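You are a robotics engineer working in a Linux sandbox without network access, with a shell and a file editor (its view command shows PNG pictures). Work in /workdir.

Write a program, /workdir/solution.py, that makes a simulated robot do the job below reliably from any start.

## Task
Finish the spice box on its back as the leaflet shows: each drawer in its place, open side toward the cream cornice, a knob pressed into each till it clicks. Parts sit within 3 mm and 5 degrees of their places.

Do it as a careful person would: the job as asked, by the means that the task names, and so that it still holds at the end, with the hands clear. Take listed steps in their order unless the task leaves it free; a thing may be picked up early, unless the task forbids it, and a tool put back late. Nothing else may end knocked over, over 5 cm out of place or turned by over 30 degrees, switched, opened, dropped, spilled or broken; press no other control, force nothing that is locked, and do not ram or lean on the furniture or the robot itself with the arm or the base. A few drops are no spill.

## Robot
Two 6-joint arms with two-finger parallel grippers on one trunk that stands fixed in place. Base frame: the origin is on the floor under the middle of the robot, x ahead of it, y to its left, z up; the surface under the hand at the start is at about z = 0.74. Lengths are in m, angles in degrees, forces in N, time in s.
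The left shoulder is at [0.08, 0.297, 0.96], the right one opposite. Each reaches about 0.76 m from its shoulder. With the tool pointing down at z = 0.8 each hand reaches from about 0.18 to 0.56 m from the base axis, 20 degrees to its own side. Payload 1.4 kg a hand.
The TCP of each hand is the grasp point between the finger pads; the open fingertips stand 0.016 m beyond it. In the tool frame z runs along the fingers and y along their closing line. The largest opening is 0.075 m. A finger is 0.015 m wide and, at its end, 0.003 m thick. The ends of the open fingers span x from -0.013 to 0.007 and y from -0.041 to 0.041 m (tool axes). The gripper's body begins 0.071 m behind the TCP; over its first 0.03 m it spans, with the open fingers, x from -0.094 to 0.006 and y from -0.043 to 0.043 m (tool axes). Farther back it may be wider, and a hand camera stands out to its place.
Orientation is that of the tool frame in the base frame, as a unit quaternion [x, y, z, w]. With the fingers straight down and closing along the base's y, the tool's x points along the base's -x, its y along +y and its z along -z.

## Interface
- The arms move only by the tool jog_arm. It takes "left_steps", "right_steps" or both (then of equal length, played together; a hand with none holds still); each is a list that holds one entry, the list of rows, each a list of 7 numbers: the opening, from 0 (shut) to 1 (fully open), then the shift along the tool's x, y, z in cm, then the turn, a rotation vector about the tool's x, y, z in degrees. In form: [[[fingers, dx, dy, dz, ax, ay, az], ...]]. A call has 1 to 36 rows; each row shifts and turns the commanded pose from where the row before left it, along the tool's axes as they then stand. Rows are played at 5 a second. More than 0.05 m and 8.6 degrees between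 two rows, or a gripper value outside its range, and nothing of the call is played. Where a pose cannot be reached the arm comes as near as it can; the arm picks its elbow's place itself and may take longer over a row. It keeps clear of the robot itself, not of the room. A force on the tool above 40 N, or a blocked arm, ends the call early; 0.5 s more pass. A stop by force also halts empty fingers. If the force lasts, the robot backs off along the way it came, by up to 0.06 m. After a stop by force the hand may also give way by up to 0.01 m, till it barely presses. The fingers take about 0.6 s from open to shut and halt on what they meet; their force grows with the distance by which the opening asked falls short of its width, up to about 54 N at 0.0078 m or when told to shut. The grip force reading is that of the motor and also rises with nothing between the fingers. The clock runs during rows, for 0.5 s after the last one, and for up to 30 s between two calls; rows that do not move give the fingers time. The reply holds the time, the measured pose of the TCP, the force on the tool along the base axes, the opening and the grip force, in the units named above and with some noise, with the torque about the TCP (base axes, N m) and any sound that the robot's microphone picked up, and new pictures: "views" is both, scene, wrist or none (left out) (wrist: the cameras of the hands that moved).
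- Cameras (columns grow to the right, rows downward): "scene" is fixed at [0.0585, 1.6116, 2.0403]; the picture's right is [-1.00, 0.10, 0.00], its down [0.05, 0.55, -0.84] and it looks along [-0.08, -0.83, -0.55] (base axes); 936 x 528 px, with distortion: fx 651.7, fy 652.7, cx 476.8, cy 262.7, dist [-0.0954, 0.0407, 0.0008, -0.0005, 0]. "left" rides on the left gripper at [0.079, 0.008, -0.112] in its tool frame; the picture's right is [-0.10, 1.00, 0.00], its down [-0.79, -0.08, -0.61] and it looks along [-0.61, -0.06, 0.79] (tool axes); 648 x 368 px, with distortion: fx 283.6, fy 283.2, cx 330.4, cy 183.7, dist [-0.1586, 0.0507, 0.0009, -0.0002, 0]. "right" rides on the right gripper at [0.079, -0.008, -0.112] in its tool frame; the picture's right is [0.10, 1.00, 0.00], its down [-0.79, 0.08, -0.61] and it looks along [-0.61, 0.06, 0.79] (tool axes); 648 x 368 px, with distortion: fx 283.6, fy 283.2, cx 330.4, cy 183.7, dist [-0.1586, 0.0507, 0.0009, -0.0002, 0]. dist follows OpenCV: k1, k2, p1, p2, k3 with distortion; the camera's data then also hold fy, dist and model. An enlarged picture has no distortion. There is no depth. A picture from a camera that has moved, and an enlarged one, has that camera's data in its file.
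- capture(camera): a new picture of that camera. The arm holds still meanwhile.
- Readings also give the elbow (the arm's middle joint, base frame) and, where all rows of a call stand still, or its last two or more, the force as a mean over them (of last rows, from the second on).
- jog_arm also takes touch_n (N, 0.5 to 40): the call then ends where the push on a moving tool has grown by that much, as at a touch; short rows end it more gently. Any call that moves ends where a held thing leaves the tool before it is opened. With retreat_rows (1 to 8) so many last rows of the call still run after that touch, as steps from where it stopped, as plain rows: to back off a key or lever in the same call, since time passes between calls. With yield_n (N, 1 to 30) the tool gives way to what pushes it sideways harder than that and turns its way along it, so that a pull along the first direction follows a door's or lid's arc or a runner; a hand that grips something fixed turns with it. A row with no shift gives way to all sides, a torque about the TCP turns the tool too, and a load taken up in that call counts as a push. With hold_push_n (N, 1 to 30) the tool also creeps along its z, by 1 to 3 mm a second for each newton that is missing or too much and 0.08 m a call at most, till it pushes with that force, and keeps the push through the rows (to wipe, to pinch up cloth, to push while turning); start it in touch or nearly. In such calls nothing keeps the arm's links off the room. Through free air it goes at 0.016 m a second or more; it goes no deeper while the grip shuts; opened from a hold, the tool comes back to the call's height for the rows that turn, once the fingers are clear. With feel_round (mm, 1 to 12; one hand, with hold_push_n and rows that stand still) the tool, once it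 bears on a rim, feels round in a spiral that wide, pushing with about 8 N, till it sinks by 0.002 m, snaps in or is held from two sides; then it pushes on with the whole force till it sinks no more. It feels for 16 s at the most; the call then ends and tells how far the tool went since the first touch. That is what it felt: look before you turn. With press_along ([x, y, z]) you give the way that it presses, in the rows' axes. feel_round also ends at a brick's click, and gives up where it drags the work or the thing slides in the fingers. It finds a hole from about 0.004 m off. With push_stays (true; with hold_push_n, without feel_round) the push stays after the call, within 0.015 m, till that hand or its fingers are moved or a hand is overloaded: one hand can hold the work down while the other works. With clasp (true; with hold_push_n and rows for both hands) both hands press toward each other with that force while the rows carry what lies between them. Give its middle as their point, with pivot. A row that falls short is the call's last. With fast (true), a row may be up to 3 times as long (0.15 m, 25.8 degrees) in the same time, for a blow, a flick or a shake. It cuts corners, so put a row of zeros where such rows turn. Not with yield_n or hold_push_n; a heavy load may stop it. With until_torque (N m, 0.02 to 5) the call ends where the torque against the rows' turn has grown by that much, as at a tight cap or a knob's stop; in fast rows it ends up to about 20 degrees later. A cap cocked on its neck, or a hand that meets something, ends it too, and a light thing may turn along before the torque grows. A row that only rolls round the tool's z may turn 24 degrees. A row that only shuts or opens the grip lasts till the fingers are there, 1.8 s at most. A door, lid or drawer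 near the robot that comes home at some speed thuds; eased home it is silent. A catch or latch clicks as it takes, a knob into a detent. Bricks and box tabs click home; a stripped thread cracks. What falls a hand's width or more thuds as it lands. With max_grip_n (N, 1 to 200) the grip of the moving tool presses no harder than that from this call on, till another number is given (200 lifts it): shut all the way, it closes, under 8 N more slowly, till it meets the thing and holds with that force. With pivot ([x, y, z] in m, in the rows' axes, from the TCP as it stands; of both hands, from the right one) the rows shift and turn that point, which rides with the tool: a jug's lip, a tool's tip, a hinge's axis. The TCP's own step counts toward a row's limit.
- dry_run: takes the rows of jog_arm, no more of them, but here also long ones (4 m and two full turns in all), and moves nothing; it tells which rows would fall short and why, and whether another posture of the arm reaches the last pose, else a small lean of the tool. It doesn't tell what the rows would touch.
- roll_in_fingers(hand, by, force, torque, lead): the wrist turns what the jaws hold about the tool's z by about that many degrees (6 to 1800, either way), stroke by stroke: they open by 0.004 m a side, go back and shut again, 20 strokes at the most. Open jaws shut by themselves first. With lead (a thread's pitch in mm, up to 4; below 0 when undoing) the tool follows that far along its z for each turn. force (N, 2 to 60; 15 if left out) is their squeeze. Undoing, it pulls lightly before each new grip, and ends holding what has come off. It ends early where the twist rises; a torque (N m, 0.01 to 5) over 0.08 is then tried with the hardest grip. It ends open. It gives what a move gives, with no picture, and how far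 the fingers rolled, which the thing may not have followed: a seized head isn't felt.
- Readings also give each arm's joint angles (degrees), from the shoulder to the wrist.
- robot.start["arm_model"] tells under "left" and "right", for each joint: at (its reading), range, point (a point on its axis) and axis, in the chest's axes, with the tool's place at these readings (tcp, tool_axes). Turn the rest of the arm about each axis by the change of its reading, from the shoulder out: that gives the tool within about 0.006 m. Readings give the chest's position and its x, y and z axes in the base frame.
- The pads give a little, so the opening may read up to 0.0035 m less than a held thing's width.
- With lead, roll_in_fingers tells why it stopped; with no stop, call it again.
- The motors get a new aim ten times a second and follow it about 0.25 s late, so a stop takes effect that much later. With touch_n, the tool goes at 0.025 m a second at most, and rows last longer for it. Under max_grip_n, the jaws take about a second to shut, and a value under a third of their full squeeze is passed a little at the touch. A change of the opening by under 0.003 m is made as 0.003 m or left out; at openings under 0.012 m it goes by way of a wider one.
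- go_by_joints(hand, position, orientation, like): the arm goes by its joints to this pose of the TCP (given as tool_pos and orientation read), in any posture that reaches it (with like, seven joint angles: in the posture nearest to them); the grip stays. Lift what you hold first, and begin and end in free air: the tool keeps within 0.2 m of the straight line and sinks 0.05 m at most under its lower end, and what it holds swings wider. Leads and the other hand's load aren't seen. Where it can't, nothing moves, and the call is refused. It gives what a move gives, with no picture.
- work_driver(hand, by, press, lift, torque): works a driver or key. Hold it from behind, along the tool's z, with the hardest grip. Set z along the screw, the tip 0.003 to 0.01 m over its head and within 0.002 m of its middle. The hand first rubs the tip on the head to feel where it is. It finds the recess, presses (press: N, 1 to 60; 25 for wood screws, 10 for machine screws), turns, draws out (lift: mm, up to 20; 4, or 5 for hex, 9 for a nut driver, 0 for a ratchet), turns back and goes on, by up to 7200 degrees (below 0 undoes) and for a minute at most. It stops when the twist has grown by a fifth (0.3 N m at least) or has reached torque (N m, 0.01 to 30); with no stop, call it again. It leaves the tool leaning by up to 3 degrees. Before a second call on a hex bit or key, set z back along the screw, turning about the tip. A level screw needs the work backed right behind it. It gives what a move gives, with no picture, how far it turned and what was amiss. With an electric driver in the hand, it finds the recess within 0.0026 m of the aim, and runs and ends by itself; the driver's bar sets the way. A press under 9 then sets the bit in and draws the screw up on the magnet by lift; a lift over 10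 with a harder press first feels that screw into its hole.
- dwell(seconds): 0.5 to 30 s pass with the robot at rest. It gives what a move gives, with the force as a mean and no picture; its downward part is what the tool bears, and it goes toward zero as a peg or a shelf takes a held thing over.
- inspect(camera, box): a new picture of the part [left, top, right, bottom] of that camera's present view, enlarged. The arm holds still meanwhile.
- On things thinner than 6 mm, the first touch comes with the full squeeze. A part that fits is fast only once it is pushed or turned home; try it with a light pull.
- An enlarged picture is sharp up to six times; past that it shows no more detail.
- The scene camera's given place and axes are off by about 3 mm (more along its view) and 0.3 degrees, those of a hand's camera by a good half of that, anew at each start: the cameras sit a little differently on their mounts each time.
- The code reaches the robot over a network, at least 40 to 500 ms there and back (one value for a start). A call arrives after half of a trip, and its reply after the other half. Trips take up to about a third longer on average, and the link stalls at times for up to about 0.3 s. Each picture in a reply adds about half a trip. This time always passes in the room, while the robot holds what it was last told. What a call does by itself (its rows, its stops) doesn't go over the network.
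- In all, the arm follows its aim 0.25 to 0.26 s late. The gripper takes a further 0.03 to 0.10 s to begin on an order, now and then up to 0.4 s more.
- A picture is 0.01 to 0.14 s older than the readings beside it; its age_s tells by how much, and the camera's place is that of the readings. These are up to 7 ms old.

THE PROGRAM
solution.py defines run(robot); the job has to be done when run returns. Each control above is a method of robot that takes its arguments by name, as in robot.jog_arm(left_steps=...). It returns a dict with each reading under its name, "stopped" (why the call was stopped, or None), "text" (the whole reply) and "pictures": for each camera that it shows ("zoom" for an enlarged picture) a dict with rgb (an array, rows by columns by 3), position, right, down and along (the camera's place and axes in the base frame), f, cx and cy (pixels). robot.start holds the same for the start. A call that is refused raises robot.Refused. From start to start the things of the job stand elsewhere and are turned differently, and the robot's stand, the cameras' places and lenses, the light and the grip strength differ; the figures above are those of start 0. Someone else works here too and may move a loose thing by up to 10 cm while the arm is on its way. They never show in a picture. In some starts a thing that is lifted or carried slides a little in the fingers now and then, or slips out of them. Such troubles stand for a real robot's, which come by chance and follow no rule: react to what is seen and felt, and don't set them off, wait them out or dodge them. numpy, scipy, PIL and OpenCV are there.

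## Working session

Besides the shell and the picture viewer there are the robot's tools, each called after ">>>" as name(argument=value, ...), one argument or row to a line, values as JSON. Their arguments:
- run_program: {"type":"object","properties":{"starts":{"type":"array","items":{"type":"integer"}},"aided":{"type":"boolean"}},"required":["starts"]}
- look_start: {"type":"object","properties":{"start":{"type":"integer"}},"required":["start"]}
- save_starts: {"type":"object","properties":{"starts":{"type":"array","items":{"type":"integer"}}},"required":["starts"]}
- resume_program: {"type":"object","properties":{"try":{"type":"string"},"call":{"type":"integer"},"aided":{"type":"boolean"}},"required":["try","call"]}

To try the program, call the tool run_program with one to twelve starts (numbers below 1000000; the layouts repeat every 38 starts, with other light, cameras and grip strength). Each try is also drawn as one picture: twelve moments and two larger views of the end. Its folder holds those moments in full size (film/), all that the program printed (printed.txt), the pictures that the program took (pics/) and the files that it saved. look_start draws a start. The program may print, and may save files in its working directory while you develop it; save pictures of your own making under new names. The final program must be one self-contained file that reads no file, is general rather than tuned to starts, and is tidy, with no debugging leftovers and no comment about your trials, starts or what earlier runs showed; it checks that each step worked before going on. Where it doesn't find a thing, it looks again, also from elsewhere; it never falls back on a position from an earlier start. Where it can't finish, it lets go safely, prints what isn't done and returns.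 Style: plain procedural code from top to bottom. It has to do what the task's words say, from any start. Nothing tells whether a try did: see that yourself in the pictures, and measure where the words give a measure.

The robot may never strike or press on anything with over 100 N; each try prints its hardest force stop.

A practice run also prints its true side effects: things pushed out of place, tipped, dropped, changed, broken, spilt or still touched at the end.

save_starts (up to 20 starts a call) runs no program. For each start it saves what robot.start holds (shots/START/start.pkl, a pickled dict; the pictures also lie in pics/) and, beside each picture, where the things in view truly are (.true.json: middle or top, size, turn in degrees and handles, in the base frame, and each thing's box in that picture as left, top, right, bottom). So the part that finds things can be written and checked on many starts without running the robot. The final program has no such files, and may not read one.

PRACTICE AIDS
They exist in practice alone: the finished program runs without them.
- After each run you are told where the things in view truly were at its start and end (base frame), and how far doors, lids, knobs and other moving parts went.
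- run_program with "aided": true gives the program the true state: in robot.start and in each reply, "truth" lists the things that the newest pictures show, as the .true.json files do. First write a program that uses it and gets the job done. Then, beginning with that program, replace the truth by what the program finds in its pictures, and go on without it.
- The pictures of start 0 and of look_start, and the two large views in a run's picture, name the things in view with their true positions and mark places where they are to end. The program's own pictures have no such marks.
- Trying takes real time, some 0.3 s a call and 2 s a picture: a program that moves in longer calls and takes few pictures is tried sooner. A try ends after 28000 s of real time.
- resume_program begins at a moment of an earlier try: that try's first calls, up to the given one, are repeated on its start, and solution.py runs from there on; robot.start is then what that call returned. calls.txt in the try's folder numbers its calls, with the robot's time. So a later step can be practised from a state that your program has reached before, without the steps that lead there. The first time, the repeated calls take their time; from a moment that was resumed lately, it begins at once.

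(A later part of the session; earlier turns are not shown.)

```bash
cd /workdir; cat src/p1_base.py
```

```text
"""Finish the spice box: seven drawers into their cells, then a knob pressed into each.

Places are kept in the box's frame: the origin is the middle of its face, x points to the cornice and z up.
Each arm first learns its own errors from pictures of the box; all else is then measured with the hand cameras.
"""
import functools
import itertools
from types import SimpleNamespace

import cv2
import numpy as np
from scipy.spatial.transform import Rotation

MM, DEG = 0.001, np.pi / 180
UP = np.array([0.0, 0.0, 1.0])

# The work: sizes of the parts, and the cell that the leaflet gives to each drawer.
FACE_HEIGHT, BOARD, TABLE = 0.825, -76 * MM, -85 * MM
CELLS = {"blue": (27.5, 82.5), "teal": (27.5, 27.5), "green": (27.5, -27.5), "yellow": (27.5, -82.5),
         "purple": (-27.5, 73.33), "orange": (-27.5, 0.0), "cream": (-27.5, -73.33)}
CARCASS = np.array([(-61, -116, -76), (61, 116, 0)]) * MM
CORNICE = np.array([(61, -124, -76), (70, 124, 8)]) * MM
CREST = np.array([(70, -110, -76), (101, 110, -55)]) * MM
FEET = np.array([(-74, -112, -76), (-61, 112, -4)]) * MM
RACK = np.array([(-160, -170, -76), (-130, 170, -64)]) * MM
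PLANK = np.array([(-195, -400, -85), (135, 400, -76)]) * MM
KNOB_SEAT = 14.5 * MM
AREA = np.array([(-230, -540), (220, 540)]) * MM

# The arms: joint ranges, the wrist's place in the tool frame, and how far each joint trails and jumps.
SHOULDERS = {"left": (0.06, 0.3, 0.96), "right": (0.06, -0.3, 0.96)}
WRIST = np.array([-44.0, 0.0, -166.2]) * MM
LOWEST = np.array([-148, -88, 2, -88, -88, -118]) * DEG
HIGHEST = np.array([148, 118, 175, 88, 88, 118]) * DEG
TRAIL = np.array([0.42, 1.6, 1.0, 1.35, 1.2, 1.0]) * DEG
JUMP = np.array([0.3, 0.5, 0.7, 0.4, 0.3, 0.15]) * DEG
FULL_OPENING, PAD = 75 * MM, np.array([-2.5, 0, 9.5]) * MM

# An arm's errors: joint offsets, sag per N m, gear play, the stand's place and the camera's seat.
OFFSET, SAG, PLAY, STAND, SEAT = (slice(k, k + 6) for k in range(0, 30, 6))
ERROR_UNITS = np.r_[[DEG] * 21, [MM] * 3, [DEG] * 3, [MM] * 3]
USUAL_ERRORS = ERROR_UNITS * np.r_[[0] * 6, 0, 0.055, 0.02, 0.35, 0.55, 0, -0.14, -0.05, -0.02, -0.08, -0.13, -0.1,
                                   0, -0.9, 0, 0, 0, 0, [0] * 6]
ERROR_SPREAD = ERROR_UNITS * np.r_[0.5, 0.4, 0.6, 4, 1.5, 2.5, 0.01, 0.02, 0.03, 0.15, 0.2, 0.01, [0.03] * 6,
                                   0.2, 0.3, 1, 40, 40, 10, 0.17, 0.17, 0.17, 1.7, 1.7, 3]
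VIEW_SCATTER = np.diag(np.r_[[0.1 * DEG] * 3, [0.4 * MM] * 3] ** 2)


# ---------------------------------------------------------------- poses

def pose(rotation, position):
    shape = np.broadcast_shapes(np.shape(rotation)[:-2], np.shape(position)[:-1])
    out = np.zeros(shape + (4, 4))
    out[..., :3, :3], out[..., :3, 3], out[..., 3, 3] = rotation, position, 1
    return out


def shift(position):
    return pose(np.eye(3), position)


def turn(axis, angle):
    vector = np.multiply.outer(angle, np.eye(3)["xyz".index(axis)])
    return twist(np.concatenate([vector, 0 * vector], -1))


def twist(motion):
    """The pose for a rotation vector followed by a position."""
    motion = np.asarray(motion, float)
    rotation = Rotation.from_rotvec(motion[..., :3].reshape(-1, 3)).as_matrix()
    return pose(rotation.reshape(motion.shape[:-1] + (3, 3)), motion[..., 3:])


def untwist(frame):
    vector = Rotation.from_matrix(frame[..., :3, :3].reshape(-1, 3, 3)).as_rotvec()
    return np.concatenate([vector.reshape(frame.shape[:-2] + (3,)), frame[..., :3, 3]], -1)


def inverse(frame):
    back = np.swapaxes(frame[..., :3, :3], -1, -2)
    return pose(back, -(back @ frame[..., :3, 3:])[..., 0])


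def carried(frame, points):
    """Points of a frame (or of each of several frames) in the outer frame."""
    origin = frame[..., :3, 3] if np.ndim(points) == 1 else frame[..., None, :3, 3]
    return points @ np.swapaxes(frame[..., :3, :3], -1, -2) + origin


def length(vectors):
    return np.linalg.norm(vectors, axis=-1)


def unit(vectors):
    return vectors / np.maximum(length(vectors), 1e-12)[..., None]


def corners(block):
    return np.array(list(itertools.product(*np.transpose(block))))


def lattice(low, high, step):
    axes = [np.linspace(a, b, int(np.ceil((b - a) / step)) + 1) for a, b in zip(low, high)]
    return np.stack(np.meshgrid(*axes, indexing="ij"), -1).reshape(-1, len(axes))


def crossed(points, eye, block):
    """Whether a block lies between the points and the eye."""
    way = np.where(abs(eye - points) < 1e-9, 1e-9, eye - points)
    low, high = (block[0] + 0.3 * MM - points) / way, (block[1] - 0.3 * MM - points) / way
    enter, leave = np.minimum(low, high).max(-1), np.maximum(low, high).min(-1)
    return (leave > np.maximum(enter, 0)) & (enter < 1)


# ---------------------------------------------------------------- the arm's geometry and its errors

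def forward(joints):
    """The tool's pose, seen from the shoulder."""
    swing, upper, elbow, wrist, side, roll = (joints[..., k, None] for k in range(6))
    outward = np.concatenate([np.cos(swing), np.sin(swing), 0 * swing], -1)
    pitch = upper + elbow + wrist
    links = [np.sin(a) * outward + np.cos(a) * UP
             for a in (upper, upper + elbow - 13.76 * DEG, pitch, pitch + np.pi / 2)]
    centre = 0.02 * outward + 0.264 * links[0] + 0.2522 * links[1] + 0.074 * links[2]
    z = np.cos(side) * links[2] + np.sin(side) * np.cross(UP, outward)
    x = np.cos(roll) * links[3] + np.sin(roll) * np.cross(z, links[3])
    rotation = np.stack([x, np.cross(z, x), z], -1)
    return pose(rotation, centre - rotation @ WRIST)


def backward(tool):
    """The joints for a pose seen from the shoulder, and how far the elbow is from being stretched."""
    centre, x, z = carried(tool, WRIST), tool[..., :3, 0], tool[..., :3, 2]
    swing = np.arctan2(centre[..., 1], centre[..., 0])
    cos, sin = np.cos(swing), np.sin(swing)
    pitch = np.arctan2(z[..., 0] * cos + z[..., 1] * sin, z[..., 2]) % (2 * np.pi)
    side = np.arcsin(np.clip(z[..., 1] * cos - z[..., 0] * sin, -1, 1))
    unrolled = np.stack([np.cos(pitch) * cos, np.cos(pitch) * sin, -np.sin(pitch)], -1)
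    roll = np.arctan2((x * np.cross(z, unrolled)).sum(-1), (x * unrolled).sum(-1))
    out = length(centre[..., :2]) - 0.02 - 0.074 * np.sin(pitch)
    rise = centre[..., 2] - 0.074 * np.cos(pitch)
    bend = np.arccos(np.clip((out ** 2 + rise ** 2 - 0.264 ** 2 - 0.2522 ** 2) / (2 * 0.264 * 0.2522), -1, 1))
    upper = np.arctan2(out, rise) - np.arctan2(0.2522 * np.sin(bend), 0.264 + 0.2522 * np.cos(bend))
    elbow = bend + 13.76 * DEG
    return np.stack([swing, upper, elbow, pitch - upper - elbow, side, roll], -1), bend


def deflection(errors, joints, way):
    """How far the links stand from where the motors read."""
    upper, elbow, wrist, side = (joints[..., k] for k in range(1, 5))
    pitch = upper + elbow + wrist
    on_wrist = np.sin(pitch) * (1.0 + 0.52 * np.cos(side))
    on_elbow = on_wrist + 5.2 * np.sin(upper + elbow - 13.76 * DEG)
    load = np.stack([0 * side, on_elbow + 8.3 * np.sin(upper), on_elbow, on_wrist,
                     0.52 * np.sin(side) * np.cos(pitch), 0 * side], -1)
    return errors[OFFSET] + errors[SAG] * load + errors[PLAY] * way


def tool_at(arm, joints, way=0, errors=None):
    errors = arm.errors if errors is None else errors
    return arm.root @ twist(errors[STAND]) @ forward(joints + deflection(errors, joints, way))


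def tool_now(arm):
    return tool_at(arm, arm.joints, arm.way)


def camera_at(arm, joints, way=0, errors=None):
    errors = arm.errors if errors is None else errors
    return tool_at(arm, joints, way, errors) @ arm.mount @ twist(errors[SEAT])


def joints_for(arm, tool):
    """The readings that put the true tool at a pose, and the room left to the nearest joint's end."""
    links, bend = backward(inverse(arm.root @ twist(arm.errors[STAND])) @ tool)
    joints = links - deflection(arm.errors, links - deflection(arm.errors, links, 0), 0)
    return joints, np.minimum(np.minimum(joints - LOWEST, HIGHEST - joints).min(-1), bend - 8 * DEG)


def error_slopes(arm, joints, way):
    """How the camera's pose changes with each of the arm's errors."""
    back = inverse(camera_at(arm, joints, way))
    return np.stack([untwist(camera_at(arm, joints, way, arm.errors + step) @ back) / 1e-6
                     for step in np.eye(30) * 1e-6], -1)


def camera_doubt(arm, joints, way=0):
    slopes = error_slopes(arm, joints, way)
    return slopes @ arm.doubt @ np.swapaxes(slopes, -1, -2) + VIEW_SCATTER


def calibrate(arm):
    """Fit the arm's errors to all its sights of the box."""
    joints, way, seen, weight = (np.array(column) for column in zip(*arm.sights))
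    for _ in range(4):
        miss = untwist(seen @ inverse(camera_at(arm, joints, way)))
        slopes = error_slopes(arm, joints, way)
        trust = weight / (1 + np.einsum("ni,nij,nj->n", miss, weight, miss) / 30)[:, None, None]
        pull = np.swapaxes(slopes, 1, 2) @ trust
        arm.doubt = np.linalg.inv((pull @ slopes).sum(0) + np.diag(ERROR_SPREAD ** -2))
        arm.errors = arm.errors + arm.doubt @ ((pull @ miss[..., None]).sum(0)[:, 0]
                                               + (USUAL_ERRORS - arm.errors) / ERROR_SPREAD ** 2)


# ---------------------------------------------------------------- the hand's shape and what is in its way

def hand_parts(opening):
    """Convex parts of the gripper in the tool frame: fingertips, finger roots, their slides and the body."""
    tip = [(3, 16, 3), (-8, 16, 3), (6, 6, 4), (-14, 8, 4), (8, -10, 7), (-25, -10, 7)]
    root = [(8, -10, 7), (-25, -10, 7), (11, -44, 22), (-46, -44, 22)]
    slide = [(11, -44, 22), (-94, -52, 22), (13, -75, 24), (-94, -75, 24)]
    parts = [np.array([(x * MM, side * (opening / 2 + outer * thick * MM), z * MM) for x, z, thick in shape
                       for outer in (0, 1)]) for shape in (tip, root, slide) for side in (1, -1)]
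    return parts + [corners(np.array([(-94, -43, -90), (10, 43, -66)]) * MM)]


@functools.cache
def hand_points(opening):
    """Points on the hand's surface: those of the fingertips, and those of all the rest."""
    parts = hand_parts(opening)
    spans = [np.linspace(a, b, count) for part, count in zip(parts, (3, 3, 3, 3, 6, 6, 6))
             for a, b in itertools.combinations(part, 2)]
    points = np.vstack(spans)
    points = points[np.unique(np.round(points / (5 * MM)), axis=0, return_index=True)[1]]
    points = points[(points[:, 2] > -67 * MM) | (points[:, 0] > 9 * MM) | (abs(points[:, 1]) > 42 * MM)]
    ring = np.array([(np.cos(a), np.sin(a), 0) for a in np.arange(8) * np.pi / 4])
    camera = np.array([(x, y, z) for x, z in ((90, -96), (104, -112), (88, -126), (74, -108)) for y in (-19, 0, 19)])
    rest = [points[points[:, 2] < -11 * MM], camera * MM, np.linspace((10, 0, -108), (70, 0, -108), 4) * MM,
            WRIST + 55 * MM * ring, WRIST + 32 * MM * ring + 50 * MM * UP]
    return points[points[:, 2] >= -11 * MM], np.vstack(rest)


def map_cells(points):
    return (np.clip((points[..., 0] + 0.7) / (2 * MM) + 0.5, 0, 599).astype(np.int32),
            np.clip((points[..., 1] + 0.9) / (2 * MM) + 0.5, 0, 899).astype(np.int32))


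def raise_map(heights, points, top=None):
    """Raise the map to a solid's top all over its footprint."""
    patch = np.zeros(heights.shape, np.uint8)
    cv2.fillConvexPoly(patch, cv2.convexHull(np.column_stack(map_cells(points)[::-1])), 1)
    np.maximum(heights, points[:, 2].max() if top is None else top, out=heights, where=patch > 0)


def map_room(job, without=None):
    """Map the height of all that a hand could meet, grown sideways by 2, 6 and 12 mm."""
    heights = np.full((600, 900), TABLE, np.float32)
    for block in (PLANK, RACK, CARCASS, CORNICE, CREST, FEET):
        raise_map(heights, corners(block))
    trunk = job.arms[0].root @ shift(-job.arms[0].shoulder)
    for block in ([(-0.2, -0.44, 0), (0.15, 0.44, 0.855)], [(-0.2, -0.07, 0), (0.05, 0.07, 2)],
                  [(0, 0.24, 0), (0.12, 0.36, 1.0)], [(0, -0.36, 0), (0.12, -0.24, 1.0)]):
        raise_map(heights, carried(trunk, corners(np.array(block))))
    x, y = np.meshgrid(np.arange(600) * 2 * MM - 0.7, np.arange(900) * 2 * MM - 0.9, indexing="ij")
    x, y, _ = carried(inverse(job.leaflet), np.dstack([x, y, 0 * x])).transpose(2, 0, 1)
    sheet = (abs(y) < (0.22 if job.surveyed else 0.35)) & (x < 0.25)
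    np.maximum(heights, TABLE + np.minimum(2 * (x + 5 * MM), 0.275), out=heights, where=sheet)
    if not job.surveyed:
        raise_map(heights, np.c_[corners(AREA), np.zeros(4)])
    for thing in job.drawers + job.knobs:
        if thing is not without and thing.pose is not None:
            for part in thing.shape.solids:
                raise_map(heights, carried(thing.pose, part))
    job.heights = [cv2.dilate(heights, cv2.getStructuringElement(cv2.MORPH_ELLIPSE, (size, size)))
                   for size in (3, 7, 13)]


def headroom(heights, frames, points):
    """For each frame, how far the lowest of its points stands over the map."""
    out = np.empty(len(frames))
    for k in range(0, len(frames), 4000):
        placed = carried(frames[k:k + 4000].astype(np.float32), points.astype(np.float32))
        out[k:k + 4000] = (placed[..., 2] - heights[map_cells(placed)]).min(-1)
    return out


# ---------------------------------------------------------------- moving an arm

def new_arm(name, start):
    arm = SimpleNamespace(name=name, shoulder=np.array(SHOULDERS[name]), errors=USUAL_ERRORS.copy(),
                          doubt=np.diag(ERROR_SPREAD ** 2), sights=[], way=np.zeros(6), dials=None,
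                          trail=np.array([-TRAIL, TRAIL]), grip=1.0, load=np.zeros((0, 3)))
    read(arm, start)
    side = 1 if name == "right" else -1
    arm.mount = pose(Rotation.from_matrix([[0.0975 * side, -0.7871, -0.6091], [0.9952, 0.0771 * side, 0.0597 * side],
                                           [0, -0.612, 0.7909]]).as_matrix(), (0.079, -0.00775 * side, -0.11235))
    arm.root = shift(arm.shoulder - (0.44, -0.06, FACE_HEIGHT))
    arm.lens_bias = start["pictures"][name]["position"] - arm.shoulder - (forward(arm.joints) @ arm.mount)[:3, 3]
    arm.aim = arm.joints.copy()
    return arm


def read(arm, reply):
    rotation = Rotation.from_quat(reply[arm.name + "_orientation"]).as_matrix()
    arm.joints = backward(pose(rotation, np.array(reply[arm.name + "_tool_pos"]) - arm.shoulder))[0]
    side = 1 if arm.name == "right" else -1
    dials = np.array(reply[arm.name + "_joint angles"])[[0, 1, 3, 4, 5, 6]] * (side, 1, 1, 1, -side, side)
    if arm.dials is not None:
        arm.way = np.clip(arm.way + (dials - arm.dials) / 0.15, -1, 1)
    arm.dials, arm.opening = dials, reply[arm.name + "_gripper_width"]
    arm.force, arm.text = np.array(reply[arm.name + "_ft_force"]), reply["text"]


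def regain_aim(job, arm):
    """Make the commanded pose known again by sending the arm to where it is."""
    here = forward(np.clip(arm.joints, LOWEST + DEG, HIGHEST - DEG))
    try:
        read(arm, job.robot.go_by_joints(hand=arm.name, position=(here[:3, 3] + arm.shoulder).tolist(),
                                         orientation=Rotation.from_matrix(here[:3, :3]).as_quat().tolist()))
    except job.robot.Refused:
        log("regain refused")  #dbg
    arm.aim = backward(here)[0]


def play(job, arm, aims, grip=None, still=1, pace=1.0, **options):
    """Send the joints' aim through some postures. Tells whether all rows were played."""
    arm.grip = arm.grip if grip is None else float(np.clip(grip, 0, 1))
    path = [arm.aim]
    for aim in np.clip(np.reshape(aims, (-1, 6)), LOWEST + 0.3 * DEG, HIGHEST - 0.3 * DEG):
        frames = forward(np.linspace(path[-1], aim, 21))
        steps = untwist(inverse(frames[:-1]) @ frames[1:])
        count = 20 * max(length(steps[:, 3:]).max() / (40 * MM), length(steps[:, :3]).max() / (7.5 * DEG)) / pace
        path += list(np.linspace(path[-1], aim, max(int(np.ceil(count)), 1) + 1)[1:])
    frames = forward(np.array(path + [path[-1]] * still))
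    steps = untwist(inverse(frames[:-1]) @ frames[1:])
    rows = np.column_stack([np.full(len(steps), arm.grip), steps[:, 3:] * 100, steps[:, :3] / DEG]).tolist()
    for k in range(0, len(rows), 36):
        reply = job.robot.jog_arm(**{arm.name + "_steps": [rows[k:k + 36]]}, **options)
        read(arm, reply)
        trace(job, arm, reply)  #dbg
        if reply["stopped"] or "out of reach" in reply["text"]:
            regain_aim(job, arm)
            return False
    arm.aim = path[-1]
    return True


def follow(job, arm, postures, pace=1.0, **options):
    """Bring the joints through some postures, each aim leading by what its joint trails."""
    aims, last = [], arm.joints
    for posture in np.reshape(postures, (-1, 6)):
        moving, lead = abs(posture - last) > 0.02 * DEG, np.where(posture > last, arm.trail[1], arm.trail[0])
        aims += [last + lead * moving] * (len(aims) == 0) + [posture + lead * moving]
        before, last = last, posture
    done = play(job, arm, aims, pace=pace, **options)
    trailing = arm.aim - arm.joints
    for side, went in enumerate((last - before < -DEG, last - before > DEG)):
        usual = went & done & (abs(trailing - arm.trail[side]) < TRAIL)
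        arm.trail[side] += 0.25 * (trailing - arm.trail[side]) * usual
    return done


def settle(job, arm, goal, tip, within, lean=1.5 * DEG, tries=10):
    """Bring a point of the tool to its place in a goal pose, by the joints that stick the least."""
    choices = np.array(list(itertools.product((0, 1), repeat=6)))[1:]
    weights = 1 / np.r_[[lean] * 3, np.broadcast_to(within, 3)]
    stuck = np.zeros(6)
    for attempt in range(tries + 1):
        frames = tool_at(arm, arm.joints + np.vstack([np.zeros(6), np.eye(6) * 1e-5]), arm.way)
        frames = np.concatenate([frames, goal[None]])
        changes = np.c_[untwist(frames[1:] @ inverse(frames[0]))[:, :3],
                        carried(frames[1:], tip) - carried(frames[0], tip)] * weights
        slopes, miss = changes[:6].T / 1e-5, changes[6]
        if max(length(miss[:3]), length(miss[3:])) < 1 or attempt == tries:
            log("  settle", attempt, miss[:3] / weights[:3] / DEG, miss[3:] / weights[3:] / MM)  #dbg
            return length(miss[3:]) < 1.5
        used = slopes * choices[:, None]
        steps = np.linalg.pinv(used) @ miss
        chance = (JUMP * length(slopes.T)) ** 2 * (0.06 + 0.3 * np.clip(1 - abs(steps) / JUMP, 0, 1))
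        best = (((steps @ slopes.T - miss) ** 2).sum(1) + (choices * chance).sum(1)).argmin()
        step, before = steps[best] * choices[best], arm.joints
        way = np.sign(step)
        step -= arm.errors[PLAY] * (way - arm.way) * choices[best]
        stuck *= way == np.sign(stuck)
        lead = np.where(way > 0, arm.trail[1], arm.trail[0]) * choices[best]
        if not play(job, arm, before + step + lead + stuck, still=1):
            return False
        stuck = np.where(abs(arm.joints - before) < 0.1 * DEG, stuck + 0.4 * JUMP * way, 0)
    return False


def moving_points(arm):
    return np.vstack(hand_points(round(max(arm.opening, arm.grip * FULL_OPENING), 3)) + (arm.load,))


def travel(job, arm, goal):
    """Go to a posture through free air, straight or by way of higher postures."""
    points = moving_points(arm)
    for _ in range(2):
        lifts = np.array([(0, 0, 0, 0, 0, 0)] + [(0, -a, -b, c, 0, 0) for a, b, c in
                         ((5, 0, 0), (10, 0, 0), (18, 0, 0), (30, 0, 0), (5, 8, 4), (10, 16, 8), (16, 26, 12))]) * DEG
        ends = np.array([arm.joints, goal])
        vias = [(np.linspace(*ends, 4)[1:3] + lift) for lift in lifts]
        vias += [ends + (a, b) for a in lifts for b in lifts]
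        routes = np.array([[ends[0], *np.clip(via, LOWEST + 3 * DEG, HIGHEST - 3 * DEG), ends[1]] for via in vias])
        samples = np.concatenate([np.linspace(routes[:, k], routes[:, k + 1], count, axis=1)
                                  for k, count in enumerate((10, 24, 10))], 1)
        frames = tool_at(arm, samples)
        room = headroom(job.heights[2], frames.reshape(-1, 4, 4), points).reshape(len(routes), -1)
        gone = np.cumsum(length(np.diff(frames[..., :3, 3], axis=1, prepend=frames[:, :1, :3, 3])), 1)
        wanted = np.minimum(room[:, :1] + 0.4 * gone, room[:, -1:] + 0.4 * (gone[:, -1:] - gone))
        lack = np.maximum(np.minimum(wanted, 35 * MM) - room, 0).max(1)
        best = (gone[:, -1] + 30 * lack).argmin()
        if lack[best] > 10 * MM: log("  tight route", lack[best], room[best].min())  #dbg
        if follow(job, arm, routes[best, 1:], still=2):
            return True
    return False


def park(job, arm):
    side = np.sign(arm.shoulder[1])
    if abs(arm.joints[0] - side * 45 * DEG) > 5 * DEG or tool_now(arm)[2, 3] < 0.17:
        travel(job, arm, np.array([side * 45, 0, 88, 72, 0, 0]) * DEG)


def use(job, arm):
    """Clear the table's air for one arm."""
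    if job.active not in (None, arm):
        park(job, job.active)
    job.active = arm
```

```bash
cd /workdir; cat src/p2_vision.py
```

```text
# ---------------------------------------------------------------- pictures and edges

def project(shot, points):
    """Pixels for points of the box's frame."""
    return pixels(shot, carried(inverse(shot.pose), points))


def pixels(lens, local):
    depth = np.maximum(local[..., 2], MM)
    x, y = local[..., 0] / depth, local[..., 1] / depth
    k1, k2, p1, p2 = lens.dist[:4]
    radius = np.minimum(x * x + y * y, 4)
    scale = 1 + k1 * radius + k2 * radius ** 2
    return np.stack([x * scale + 2 * p1 * x * y + p2 * (radius + 2 * x * x),
                     y * scale + p1 * (radius + 2 * y * y) + 2 * p2 * x * y], -1) * lens.focus + lens.centre


def sample(image, spots, smooth=True):
    grid = np.clip(spots, -9, 4000).reshape(-1, spots.shape[-2], 2).astype(np.float32)
    values = cv2.remap(image, grid, None, cv2.INTER_LINEAR if smooth else cv2.INTER_NEAREST,
                       borderMode=cv2.BORDER_REPLICATE)
    return values.reshape(spots.shape[:-1] + image.shape[2:])


def in_view(shot, spots):
    return sample(shot.free, spots, False) > 0


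def visible(shot, points):
    """Which points neither the hand nor the box hides in a picture."""
    if len(points) == 0:
        return np.zeros(0, bool)
    return in_view(shot, project(shot, points)) & ~crossed(points, shot.pose[:3, 3], CARCASS - 4 * MM * UP)


def develop(arm, picture):
    """A picture with its camera's true pose and a mask of where the hand does not cover it."""
    told = pose(Rotation.from_matrix(np.c_[picture["right"], picture["down"], picture["along"]]).as_matrix(),
                picture["position"] - arm.shoulder - arm.lens_bias)
    seat = inverse(forward(arm.joints) @ arm.mount) @ told
    shot = SimpleNamespace(arm=arm, joints=arm.joints, way=arm.way, seat=seat, rgb=picture["rgb"],
                           pose=camera_at(arm, arm.joints, arm.way) @ seat, zoom=picture["f"] / 284,
                           focus=np.array([picture["f"], picture.get("fy", picture["f"])]),
                           centre=np.array([picture["cx"], picture["cy"]]), dist=picture.get("dist", np.zeros(5)))
    shot.grain = max(1, shot.zoom / 2)
    shot.tone = cv2.GaussianBlur(np.sqrt(shot.rgb.astype(np.float32) / 255), (0, 0), 0.7 * shot.grain)
    shot.tool = tool_now(arm)
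    covered = np.zeros(shot.rgb.shape[:2], np.uint8)
    for part in hand_parts(arm.opening):
        cv2.fillConvexPoly(covered, cv2.convexHull(project(shot, carried(shot.tool, part)).astype(np.int32)), 1)
    shot.free = (cv2.distanceTransform(1 - covered, cv2.DIST_L2, 3) > 4 * shot.zoom).astype(np.uint8)
    cv2.rectangle(shot.free, (0, 0), (covered.shape[1] - 1, covered.shape[0] - 1), 0, 6)
    return shot


def photograph(job, arm, around=None):
    """A picture from a hand, whole or enlarged around some points."""
    if around is None:
        shot = develop(arm, job.robot.capture(camera=arm.name)["pictures"][arm.name])
    else:
        spots = pixels(arm.lens, carried(inverse(camera_at(arm, arm.joints, arm.way)), around))
        size = np.array(arm.lens.rgb.shape[1::-1])
        half = size / 2 * np.clip((np.ptp(spots, axis=0) / size).max(), 1 / 6, 0.7)
        middle = np.clip((spots.min(0) + spots.max(0)) / 2, half, size - half)
        box = np.r_[middle - half, middle + half].round().astype(int).tolist()
        shot = develop(arm, job.robot.inspect(camera=arm.name, box=box)["pictures"]["zoom"])
    keep(job, shot)  #dbg
    return shot


def rectangle(low, high, z):
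    ring = [(low[0], low[1], z), (high[0], low[1], z), (high[0], high[1], z), (low[0], high[1], z)]
    return [(ring[k], ring[(k + 1) % 4]) for k in range(4)]


def circle(centre, radius, count):
    """Points on a level circle, with their directions."""
    angles = np.arange(count) * 2 * np.pi / count
    outward = np.c_[np.cos(angles), np.sin(angles), 0 * angles]
    return np.c_[centre + radius * outward, np.cross(UP, outward)]


def dotted(lines, step):
    """Points along lines, with their directions."""
    dots = []
    for a, b in np.array(lines, float):
        count = max(3, int(length(b - a) / step))
        dots.append(np.c_[a + np.outer((np.arange(count) + 0.8) / (count + 0.6), b - a), [unit(b - a)] * count])
    return np.vstack(dots)


def face_lines():
    lines = rectangle(*CARCASS, 0)
    for x, y in CELLS.values():
        half = np.array([23.4, 23.3 if x > 0 else 32.5])
        lines += rectangle(((x, y) - half) * MM, ((x, y) + half) * MM, 0)
    return lines


def box_edges():
    sides = [((CARCASS[0, 0], y, 0), (CARCASS[0, 0], y, BOARD)) for y in CARCASS[:, 1]]
    near = face_lines() + sides + rectangle(*CORNICE, CORNICE[1, 2])[1:2]
    far = (rectangle(*CARCASS, -75 * MM) + rectangle(*RACK, RACK[1, 2]) + rectangle(*PLANK, -75.6 * MM)
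           + rectangle((-0.09, -0.15), (0.1, 0.15), -75.6 * MM))
    holes = [circle((-0.145, 0.05 * k, RACK[1, 2]), 3.8 * MM, 8) for k in range(-3, 4)]
    return np.vstack([dotted(near, 6 * MM), dotted(far, 11 * MM)] + holes)


BOX_EDGES = box_edges()


def box_outline(eye):
    return BOX_EDGES[~crossed(BOX_EDGES[:, :3], eye, CARCASS) & ~crossed(BOX_EDGES[:, :3], eye, CORNICE)]


def edges_in(shot, frame, outline):
    """An outline's points that a picture shows: in their own frame, as pixels, and the pixels' normals."""
    dots = outline(carried(inverse(frame), shot.pose[:3, 3]))
    placed = carried(frame, np.array([dots[:, :3], dots[:, :3] + 0.1 * MM * dots[:, 3:]]))
    spots, ahead = project(shot, placed)
    shown = visible(shot, placed[0])
    return dots[shown, :3], spots[shown], unit(ahead - spots)[shown, ::-1] * (-1, 1)


def nearest_edges(shot, spots, normals, reach):
    """How far along each normal a picture's edge lies, in grains, and how strong it is."""
    offsets = np.arange(-reach - 1, reach + 1.01, 0.5)
    across = spots[:, None] + offsets[:, None] * normals[:, None] * shot.grain
    along = (normals[:, ::-1] * (-1, 1))[:, None] * shot.grain
    profile = sum(sample(shot.tone, across + k * along) for k in (-1, 0, 1)) / 3
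    slope = length(profile[:, 2:] - profile[:, :-2])
    before, peak, after = slope[:, :-2], slope[:, 1:-1], slope[:, 2:]
    merit = peak * (peak >= before) * (peak > after) * np.exp(-0.5 * (offsets[2:-2] / (0.8 * reach)) ** 2)
    best = np.arange(len(spots)), merit.argmax(1)
    bulge = np.minimum(before[best] - 2 * peak[best] + after[best], -1e-6)
    return offsets[2:-2][best[1]] + np.clip(0.25 * (before[best] - after[best]) / bulge, -0.3, 0.3), merit[best]


def fit(outline, frame, shots, stiffness, reaches):
    """Move a frame till its outline lies on the pictures' edges. Gives the frame, its firmness and the hits."""
    start, firmness, hits = frame, np.zeros((6, 6)), np.zeros(0, bool)
    for reach in reaches:
        slopes, gaps, found = [], [], []
        for shot in shots:
            points, spots, normals = edges_in(shot, frame, outline)
            if len(points):
                gap, merit = nearest_edges(shot, spots, normals, reach)
                nudged = project(shot, carried(frame, points + 1e-5 * np.eye(3)[:, None]))
                push = ((nudged - spots) * normals).sum(-1).T / 1e-5 / shot.grain
                slopes, gaps, found = slopes + [np.c_[np.cross(points, push), push]], gaps + [gap], found + [merit]
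        if not slopes:
            break
        slopes, gaps, found = np.vstack(slopes), np.concatenate(gaps), np.concatenate(found) > 0.01
        step, drift = np.zeros(6), untwist(inverse(start) @ frame)
        for scale in (0.6, 0.4, 0.25, 0.2, 0.2):
            pull = slopes.T * (found / (1 + ((gaps - slopes @ step) / (scale * reach)) ** 2))
            firmness = pull @ slopes
            step = np.linalg.solve(firmness + stiffness, pull @ gaps - stiffness @ drift)
        frame, hits = frame @ twist(step), found & (abs(gaps - slopes @ step) < 0.6)
    return SimpleNamespace(pose=frame, firmness=firmness, hits=hits.sum(), share=hits.sum() / max(len(hits), 1))


def best_slide(shot, frame, outline, reach):
    """The shift in pixels that lays an outline best on a picture's edges, and how well."""
    _, spots, normals = edges_in(shot, frame, outline)
    if len(spots) < 8:
        return np.zeros(2), 0
    spots, normals = spots[::len(spots) // 200 + 1], normals[::len(spots) // 200 + 1]
    tone = cv2.GaussianBlur(shot.tone, (0, 0), shot.grain)
    slides = lattice((-reach, -reach), (reach, reach), 1.5) * shot.grain
    moved = spots + slides[:, None]
    change = length(sample(tone, moved + normals * shot.grain) - sample(tone, moved - normals * shot.grain))
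    merit = (np.minimum(change, 0.08) * in_view(shot, moved)).mean(1)
    return slides[merit.argmax()], merit.max()


# ---------------------------------------------------------------- finding the box and learning the arms' errors

def anchor(shot, least=110):
    """Correct a picture's pose by the box's edges, and let the arm learn from it."""
    arm = shot.arm
    doubt = camera_doubt(arm, shot.joints, shot.way)
    blur = 3 * np.sqrt(np.trace(doubt[3:, 3:])) / length(shot.pose[:3, 3]) * shot.focus[0] / shot.grain
    frame = np.eye(4)
    if blur > 5:
        slide = best_slide(shot, frame, box_outline, min(blur, 36))[0] / shot.focus[0]
        frame = shot.pose @ twist([-slide[1], slide[0], 0, 0, 0, 0]) @ inverse(shot.pose)
    match = fit(box_outline, frame, [shot], np.linalg.inv(doubt) / 4, (5, 4, 3, 2, 2) if blur > 5 else (3, 2, 2))
    log("  anchor", arm.name, f"blur {blur:.0f} hits {match.hits} share {match.share:.2f}", untwist(match.pose) / np.r_[[DEG] * 3, [MM] * 3])  #dbg
    if match.hits < least or match.share < 0.5:
        return False
    shot.pose = inverse(match.pose) @ shot.pose
    weight = np.linalg.inv(np.linalg.inv(match.firmness + np.eye(6)) + VIEW_SCATTER)
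    arm.sights.append((shot.joints, shot.way, shot.pose @ inverse(shot.seat), weight))
    calibrate(arm)
    return True


def find_box(shot):
    """Search a picture from an arm of unknown errors for the box's face."""
    arm, step = shot.arm, 2 * MM
    pattern = np.zeros((2, 71, 126), np.float32)
    for a, b in (np.array(face_lines())[..., :2] + (0.07, 0.125)) / step:
        cv2.line(pattern[int(a[1] == b[1])], a[::-1].round().astype(int), b[::-1].round().astype(int), 1)
    pattern = [cv2.GaussianBlur(lines, (0, 0), 1) for lines in pattern]
    plan = np.dstack([*np.meshgrid(np.arange(-0.26, 0.26, step), np.arange(-0.42, 0.42, step), indexing="ij"),
                      np.zeros((260, 420))])
    guesses = []
    for wrist, roll in itertools.product((-7.5, -4.5, -1.5, 1.5, 4.5, 7.5), (-3.5, 0, 3.5)):
        shot.pose = camera_at(arm, shot.joints + np.array([0, 0, 0, wrist, 0, roll]) * DEG) @ shot.seat
        spots = project(shot, plan)
        view, shown = sample(shot.tone[..., 0].copy(), spots), in_view(shot, spots)
        merit = sum(cv2.matchTemplate(np.minimum(abs(np.gradient(view, axis=k)), 0.04) * shown, pattern[k],
                                      cv2.TM_CCOEFF) for k in (0, 1))
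        row, column = np.unravel_index(merit.argmax(), merit.shape)
        guesses.append((merit.max(), shift(-plan[row + 35, column + 62]) @ shot.pose))
    matches = []
    for _, camera in sorted(guesses, key=lambda guess: -guess[0])[:6]:
        shot.pose = camera
        match = fit(box_outline, np.eye(4), [shot], np.eye(6) * 1e3, (5, 5, 4, 3, 2, 2))
        matches.append((match.hits, match.share, inverse(match.pose) @ camera, match.firmness))
    hits, share, shot.pose, firmness = max(matches, key=lambda match: match[0])
    log("  find_box", arm.name, [(int(m[0]), round(float(m[1]), 2)) for m in matches])  #dbg
    if hits < 230 or share < 0.6:
        return False
    weight = np.linalg.inv(np.linalg.inv(firmness) + VIEW_SCATTER)
    arm.sights.append((shot.joints, shot.way, shot.pose @ inverse(shot.seat), weight))
    arm.root = shift((shot.pose - camera_at(arm, shot.joints))[:3, 3] * (1, 1, 0)) @ arm.root
    for _ in range(4):
        calibrate(arm)
    return True


def viewpoints(job, arm, targets, near, far, clear=30 * MM, count=3000):
    """Postures from which the hand's camera sees one of some points over the fingers."""
    draw = job.random.uniform
    targets = np.reshape(targets, (-1, 3))
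    targets = targets[job.random.integers(len(targets), size=count)]
    outward = targets - arm.root[:3, 3]
    tools = (turn("z", np.arctan2(outward[:, 1], outward[:, 0]) + draw(-1.7, 1.7, count))
             @ turn("y", np.pi - draw(-0.5, 0.9, count)) @ turn("x", draw(-0.6, 0.6, count)))
    rays = unit(np.c_[draw(-0.3, 0.3, count), draw(-0.45, -0.25, count), np.ones(count)])
    sighted = carried(arm.mount, rays * draw(near, far, (count, 1)))
    tools[:, :3, 3] = targets - (tools[:, :3, :3] @ sighted[..., None])[..., 0]
    joints, room = joints_for(arm, tools)
    able = (room > 5 * DEG) & (abs(joints[:, 0]) < 80 * DEG) & (joints[:, 1] > -35 * DEG)
    joints, tools = joints[able], tools[able]
    return joints[headroom(job.heights[2], tools, np.vstack(hand_points(FULL_OPENING))) > clear][:400]


def sighted_from(arm, joints, points, far=0.42):
    """For each posture, which points its camera shows well."""
    cameras = camera_at(arm, joints)
    local, eyes = carried(inverse(cameras), points), cameras[:, None, :3, 3]
    return (in_view(arm.lens, pixels(arm.lens, local)) & (abs(local[..., 0]) < 0.85 * local[..., 2])
            & (length(local) < far) & (unit(eyes - points)[..., 2] > 0.5)
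            & ~crossed(points, eyes, CARCASS) & ~crossed(points, eyes, CORNICE))


def meet_box(job, arm):
    """Look from several places till the box is found."""
    side = np.sign(arm.shoulder[1])
    for x, y, z, heading, tilt in ((0.34, 0.14, 1.0, -35, 10), (0.4, 0.08, 1.0, -35, 15), (0.28, 0.1, 1.0, -40, 5),
                                   (0.36, 0.04, 1.0, -55, 15), (0.36, 0.25, 1.0, -50, 10), (0.3, 0.0, 1.0, -30, 5)):
        tool = shift(np.array([x, side * y, z]) - arm.shoulder) @ turn("z", side * heading * DEG)
        follow(job, arm, backward(tool @ turn("y", np.pi - tilt * DEG))[0], still=2)
        shot = photograph(job, arm)
        if find_box(shot):
            job.shots.append(shot)
            return True
    return False


def study_box(job, arm, count):
    """Look at the box from the postures about which the arm's errors are least known."""
    marks = np.c_[lattice(CARCASS[0, :2], CARCASS[1, :2], 0.04), np.zeros(35)]
    postures = viewpoints(job, arm, marks * 0.5, 0.19, 0.36, count=6000)
    postures = postures[sighted_from(arm, postures, marks).mean(1) > 0.7]
    for _ in range(count):
        doubt = np.trace(camera_doubt(arm, postures)[:, 3:, 3:], axis1=1, axis2=2)
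        best = (np.sqrt(doubt) * (1 - 0.05 * abs(postures - arm.joints).max(1))).argmax()
        travel(job, arm, postures[best])
        job.shots.append(photograph(job, arm))
        anchor(job.shots[-1])
        postures = np.delete(postures, best, 0)


def survey(job, arm, points, wanted):
    """Take pictures till each point has been shown as often as wanted. Gives what is still wanted."""
    postures = viewpoints(job, arm, points[wanted > 0], 0.24, 0.36) if wanted.max() > 0 else []
    if len(postures) == 0:
        return wanted
    shown, chosen = sighted_from(arm, postures, points), []
    for _ in range(9):
        gain = shown @ np.maximum(wanted, 0) ** 2
        if gain.max() < 0.012 * len(points):
            break
        chosen.append(postures[gain.argmax()])
        wanted = wanted - shown[gain.argmax()]
        shown[abs(postures - chosen[-1]).max(1) < 15 * DEG] = False
    while chosen:
        travel(job, arm, chosen.pop(length(np.array(chosen) - arm.joints).argmin()))
        job.shots.append(photograph(job, arm))
        anchor(job.shots[-1])
    return wanted
```

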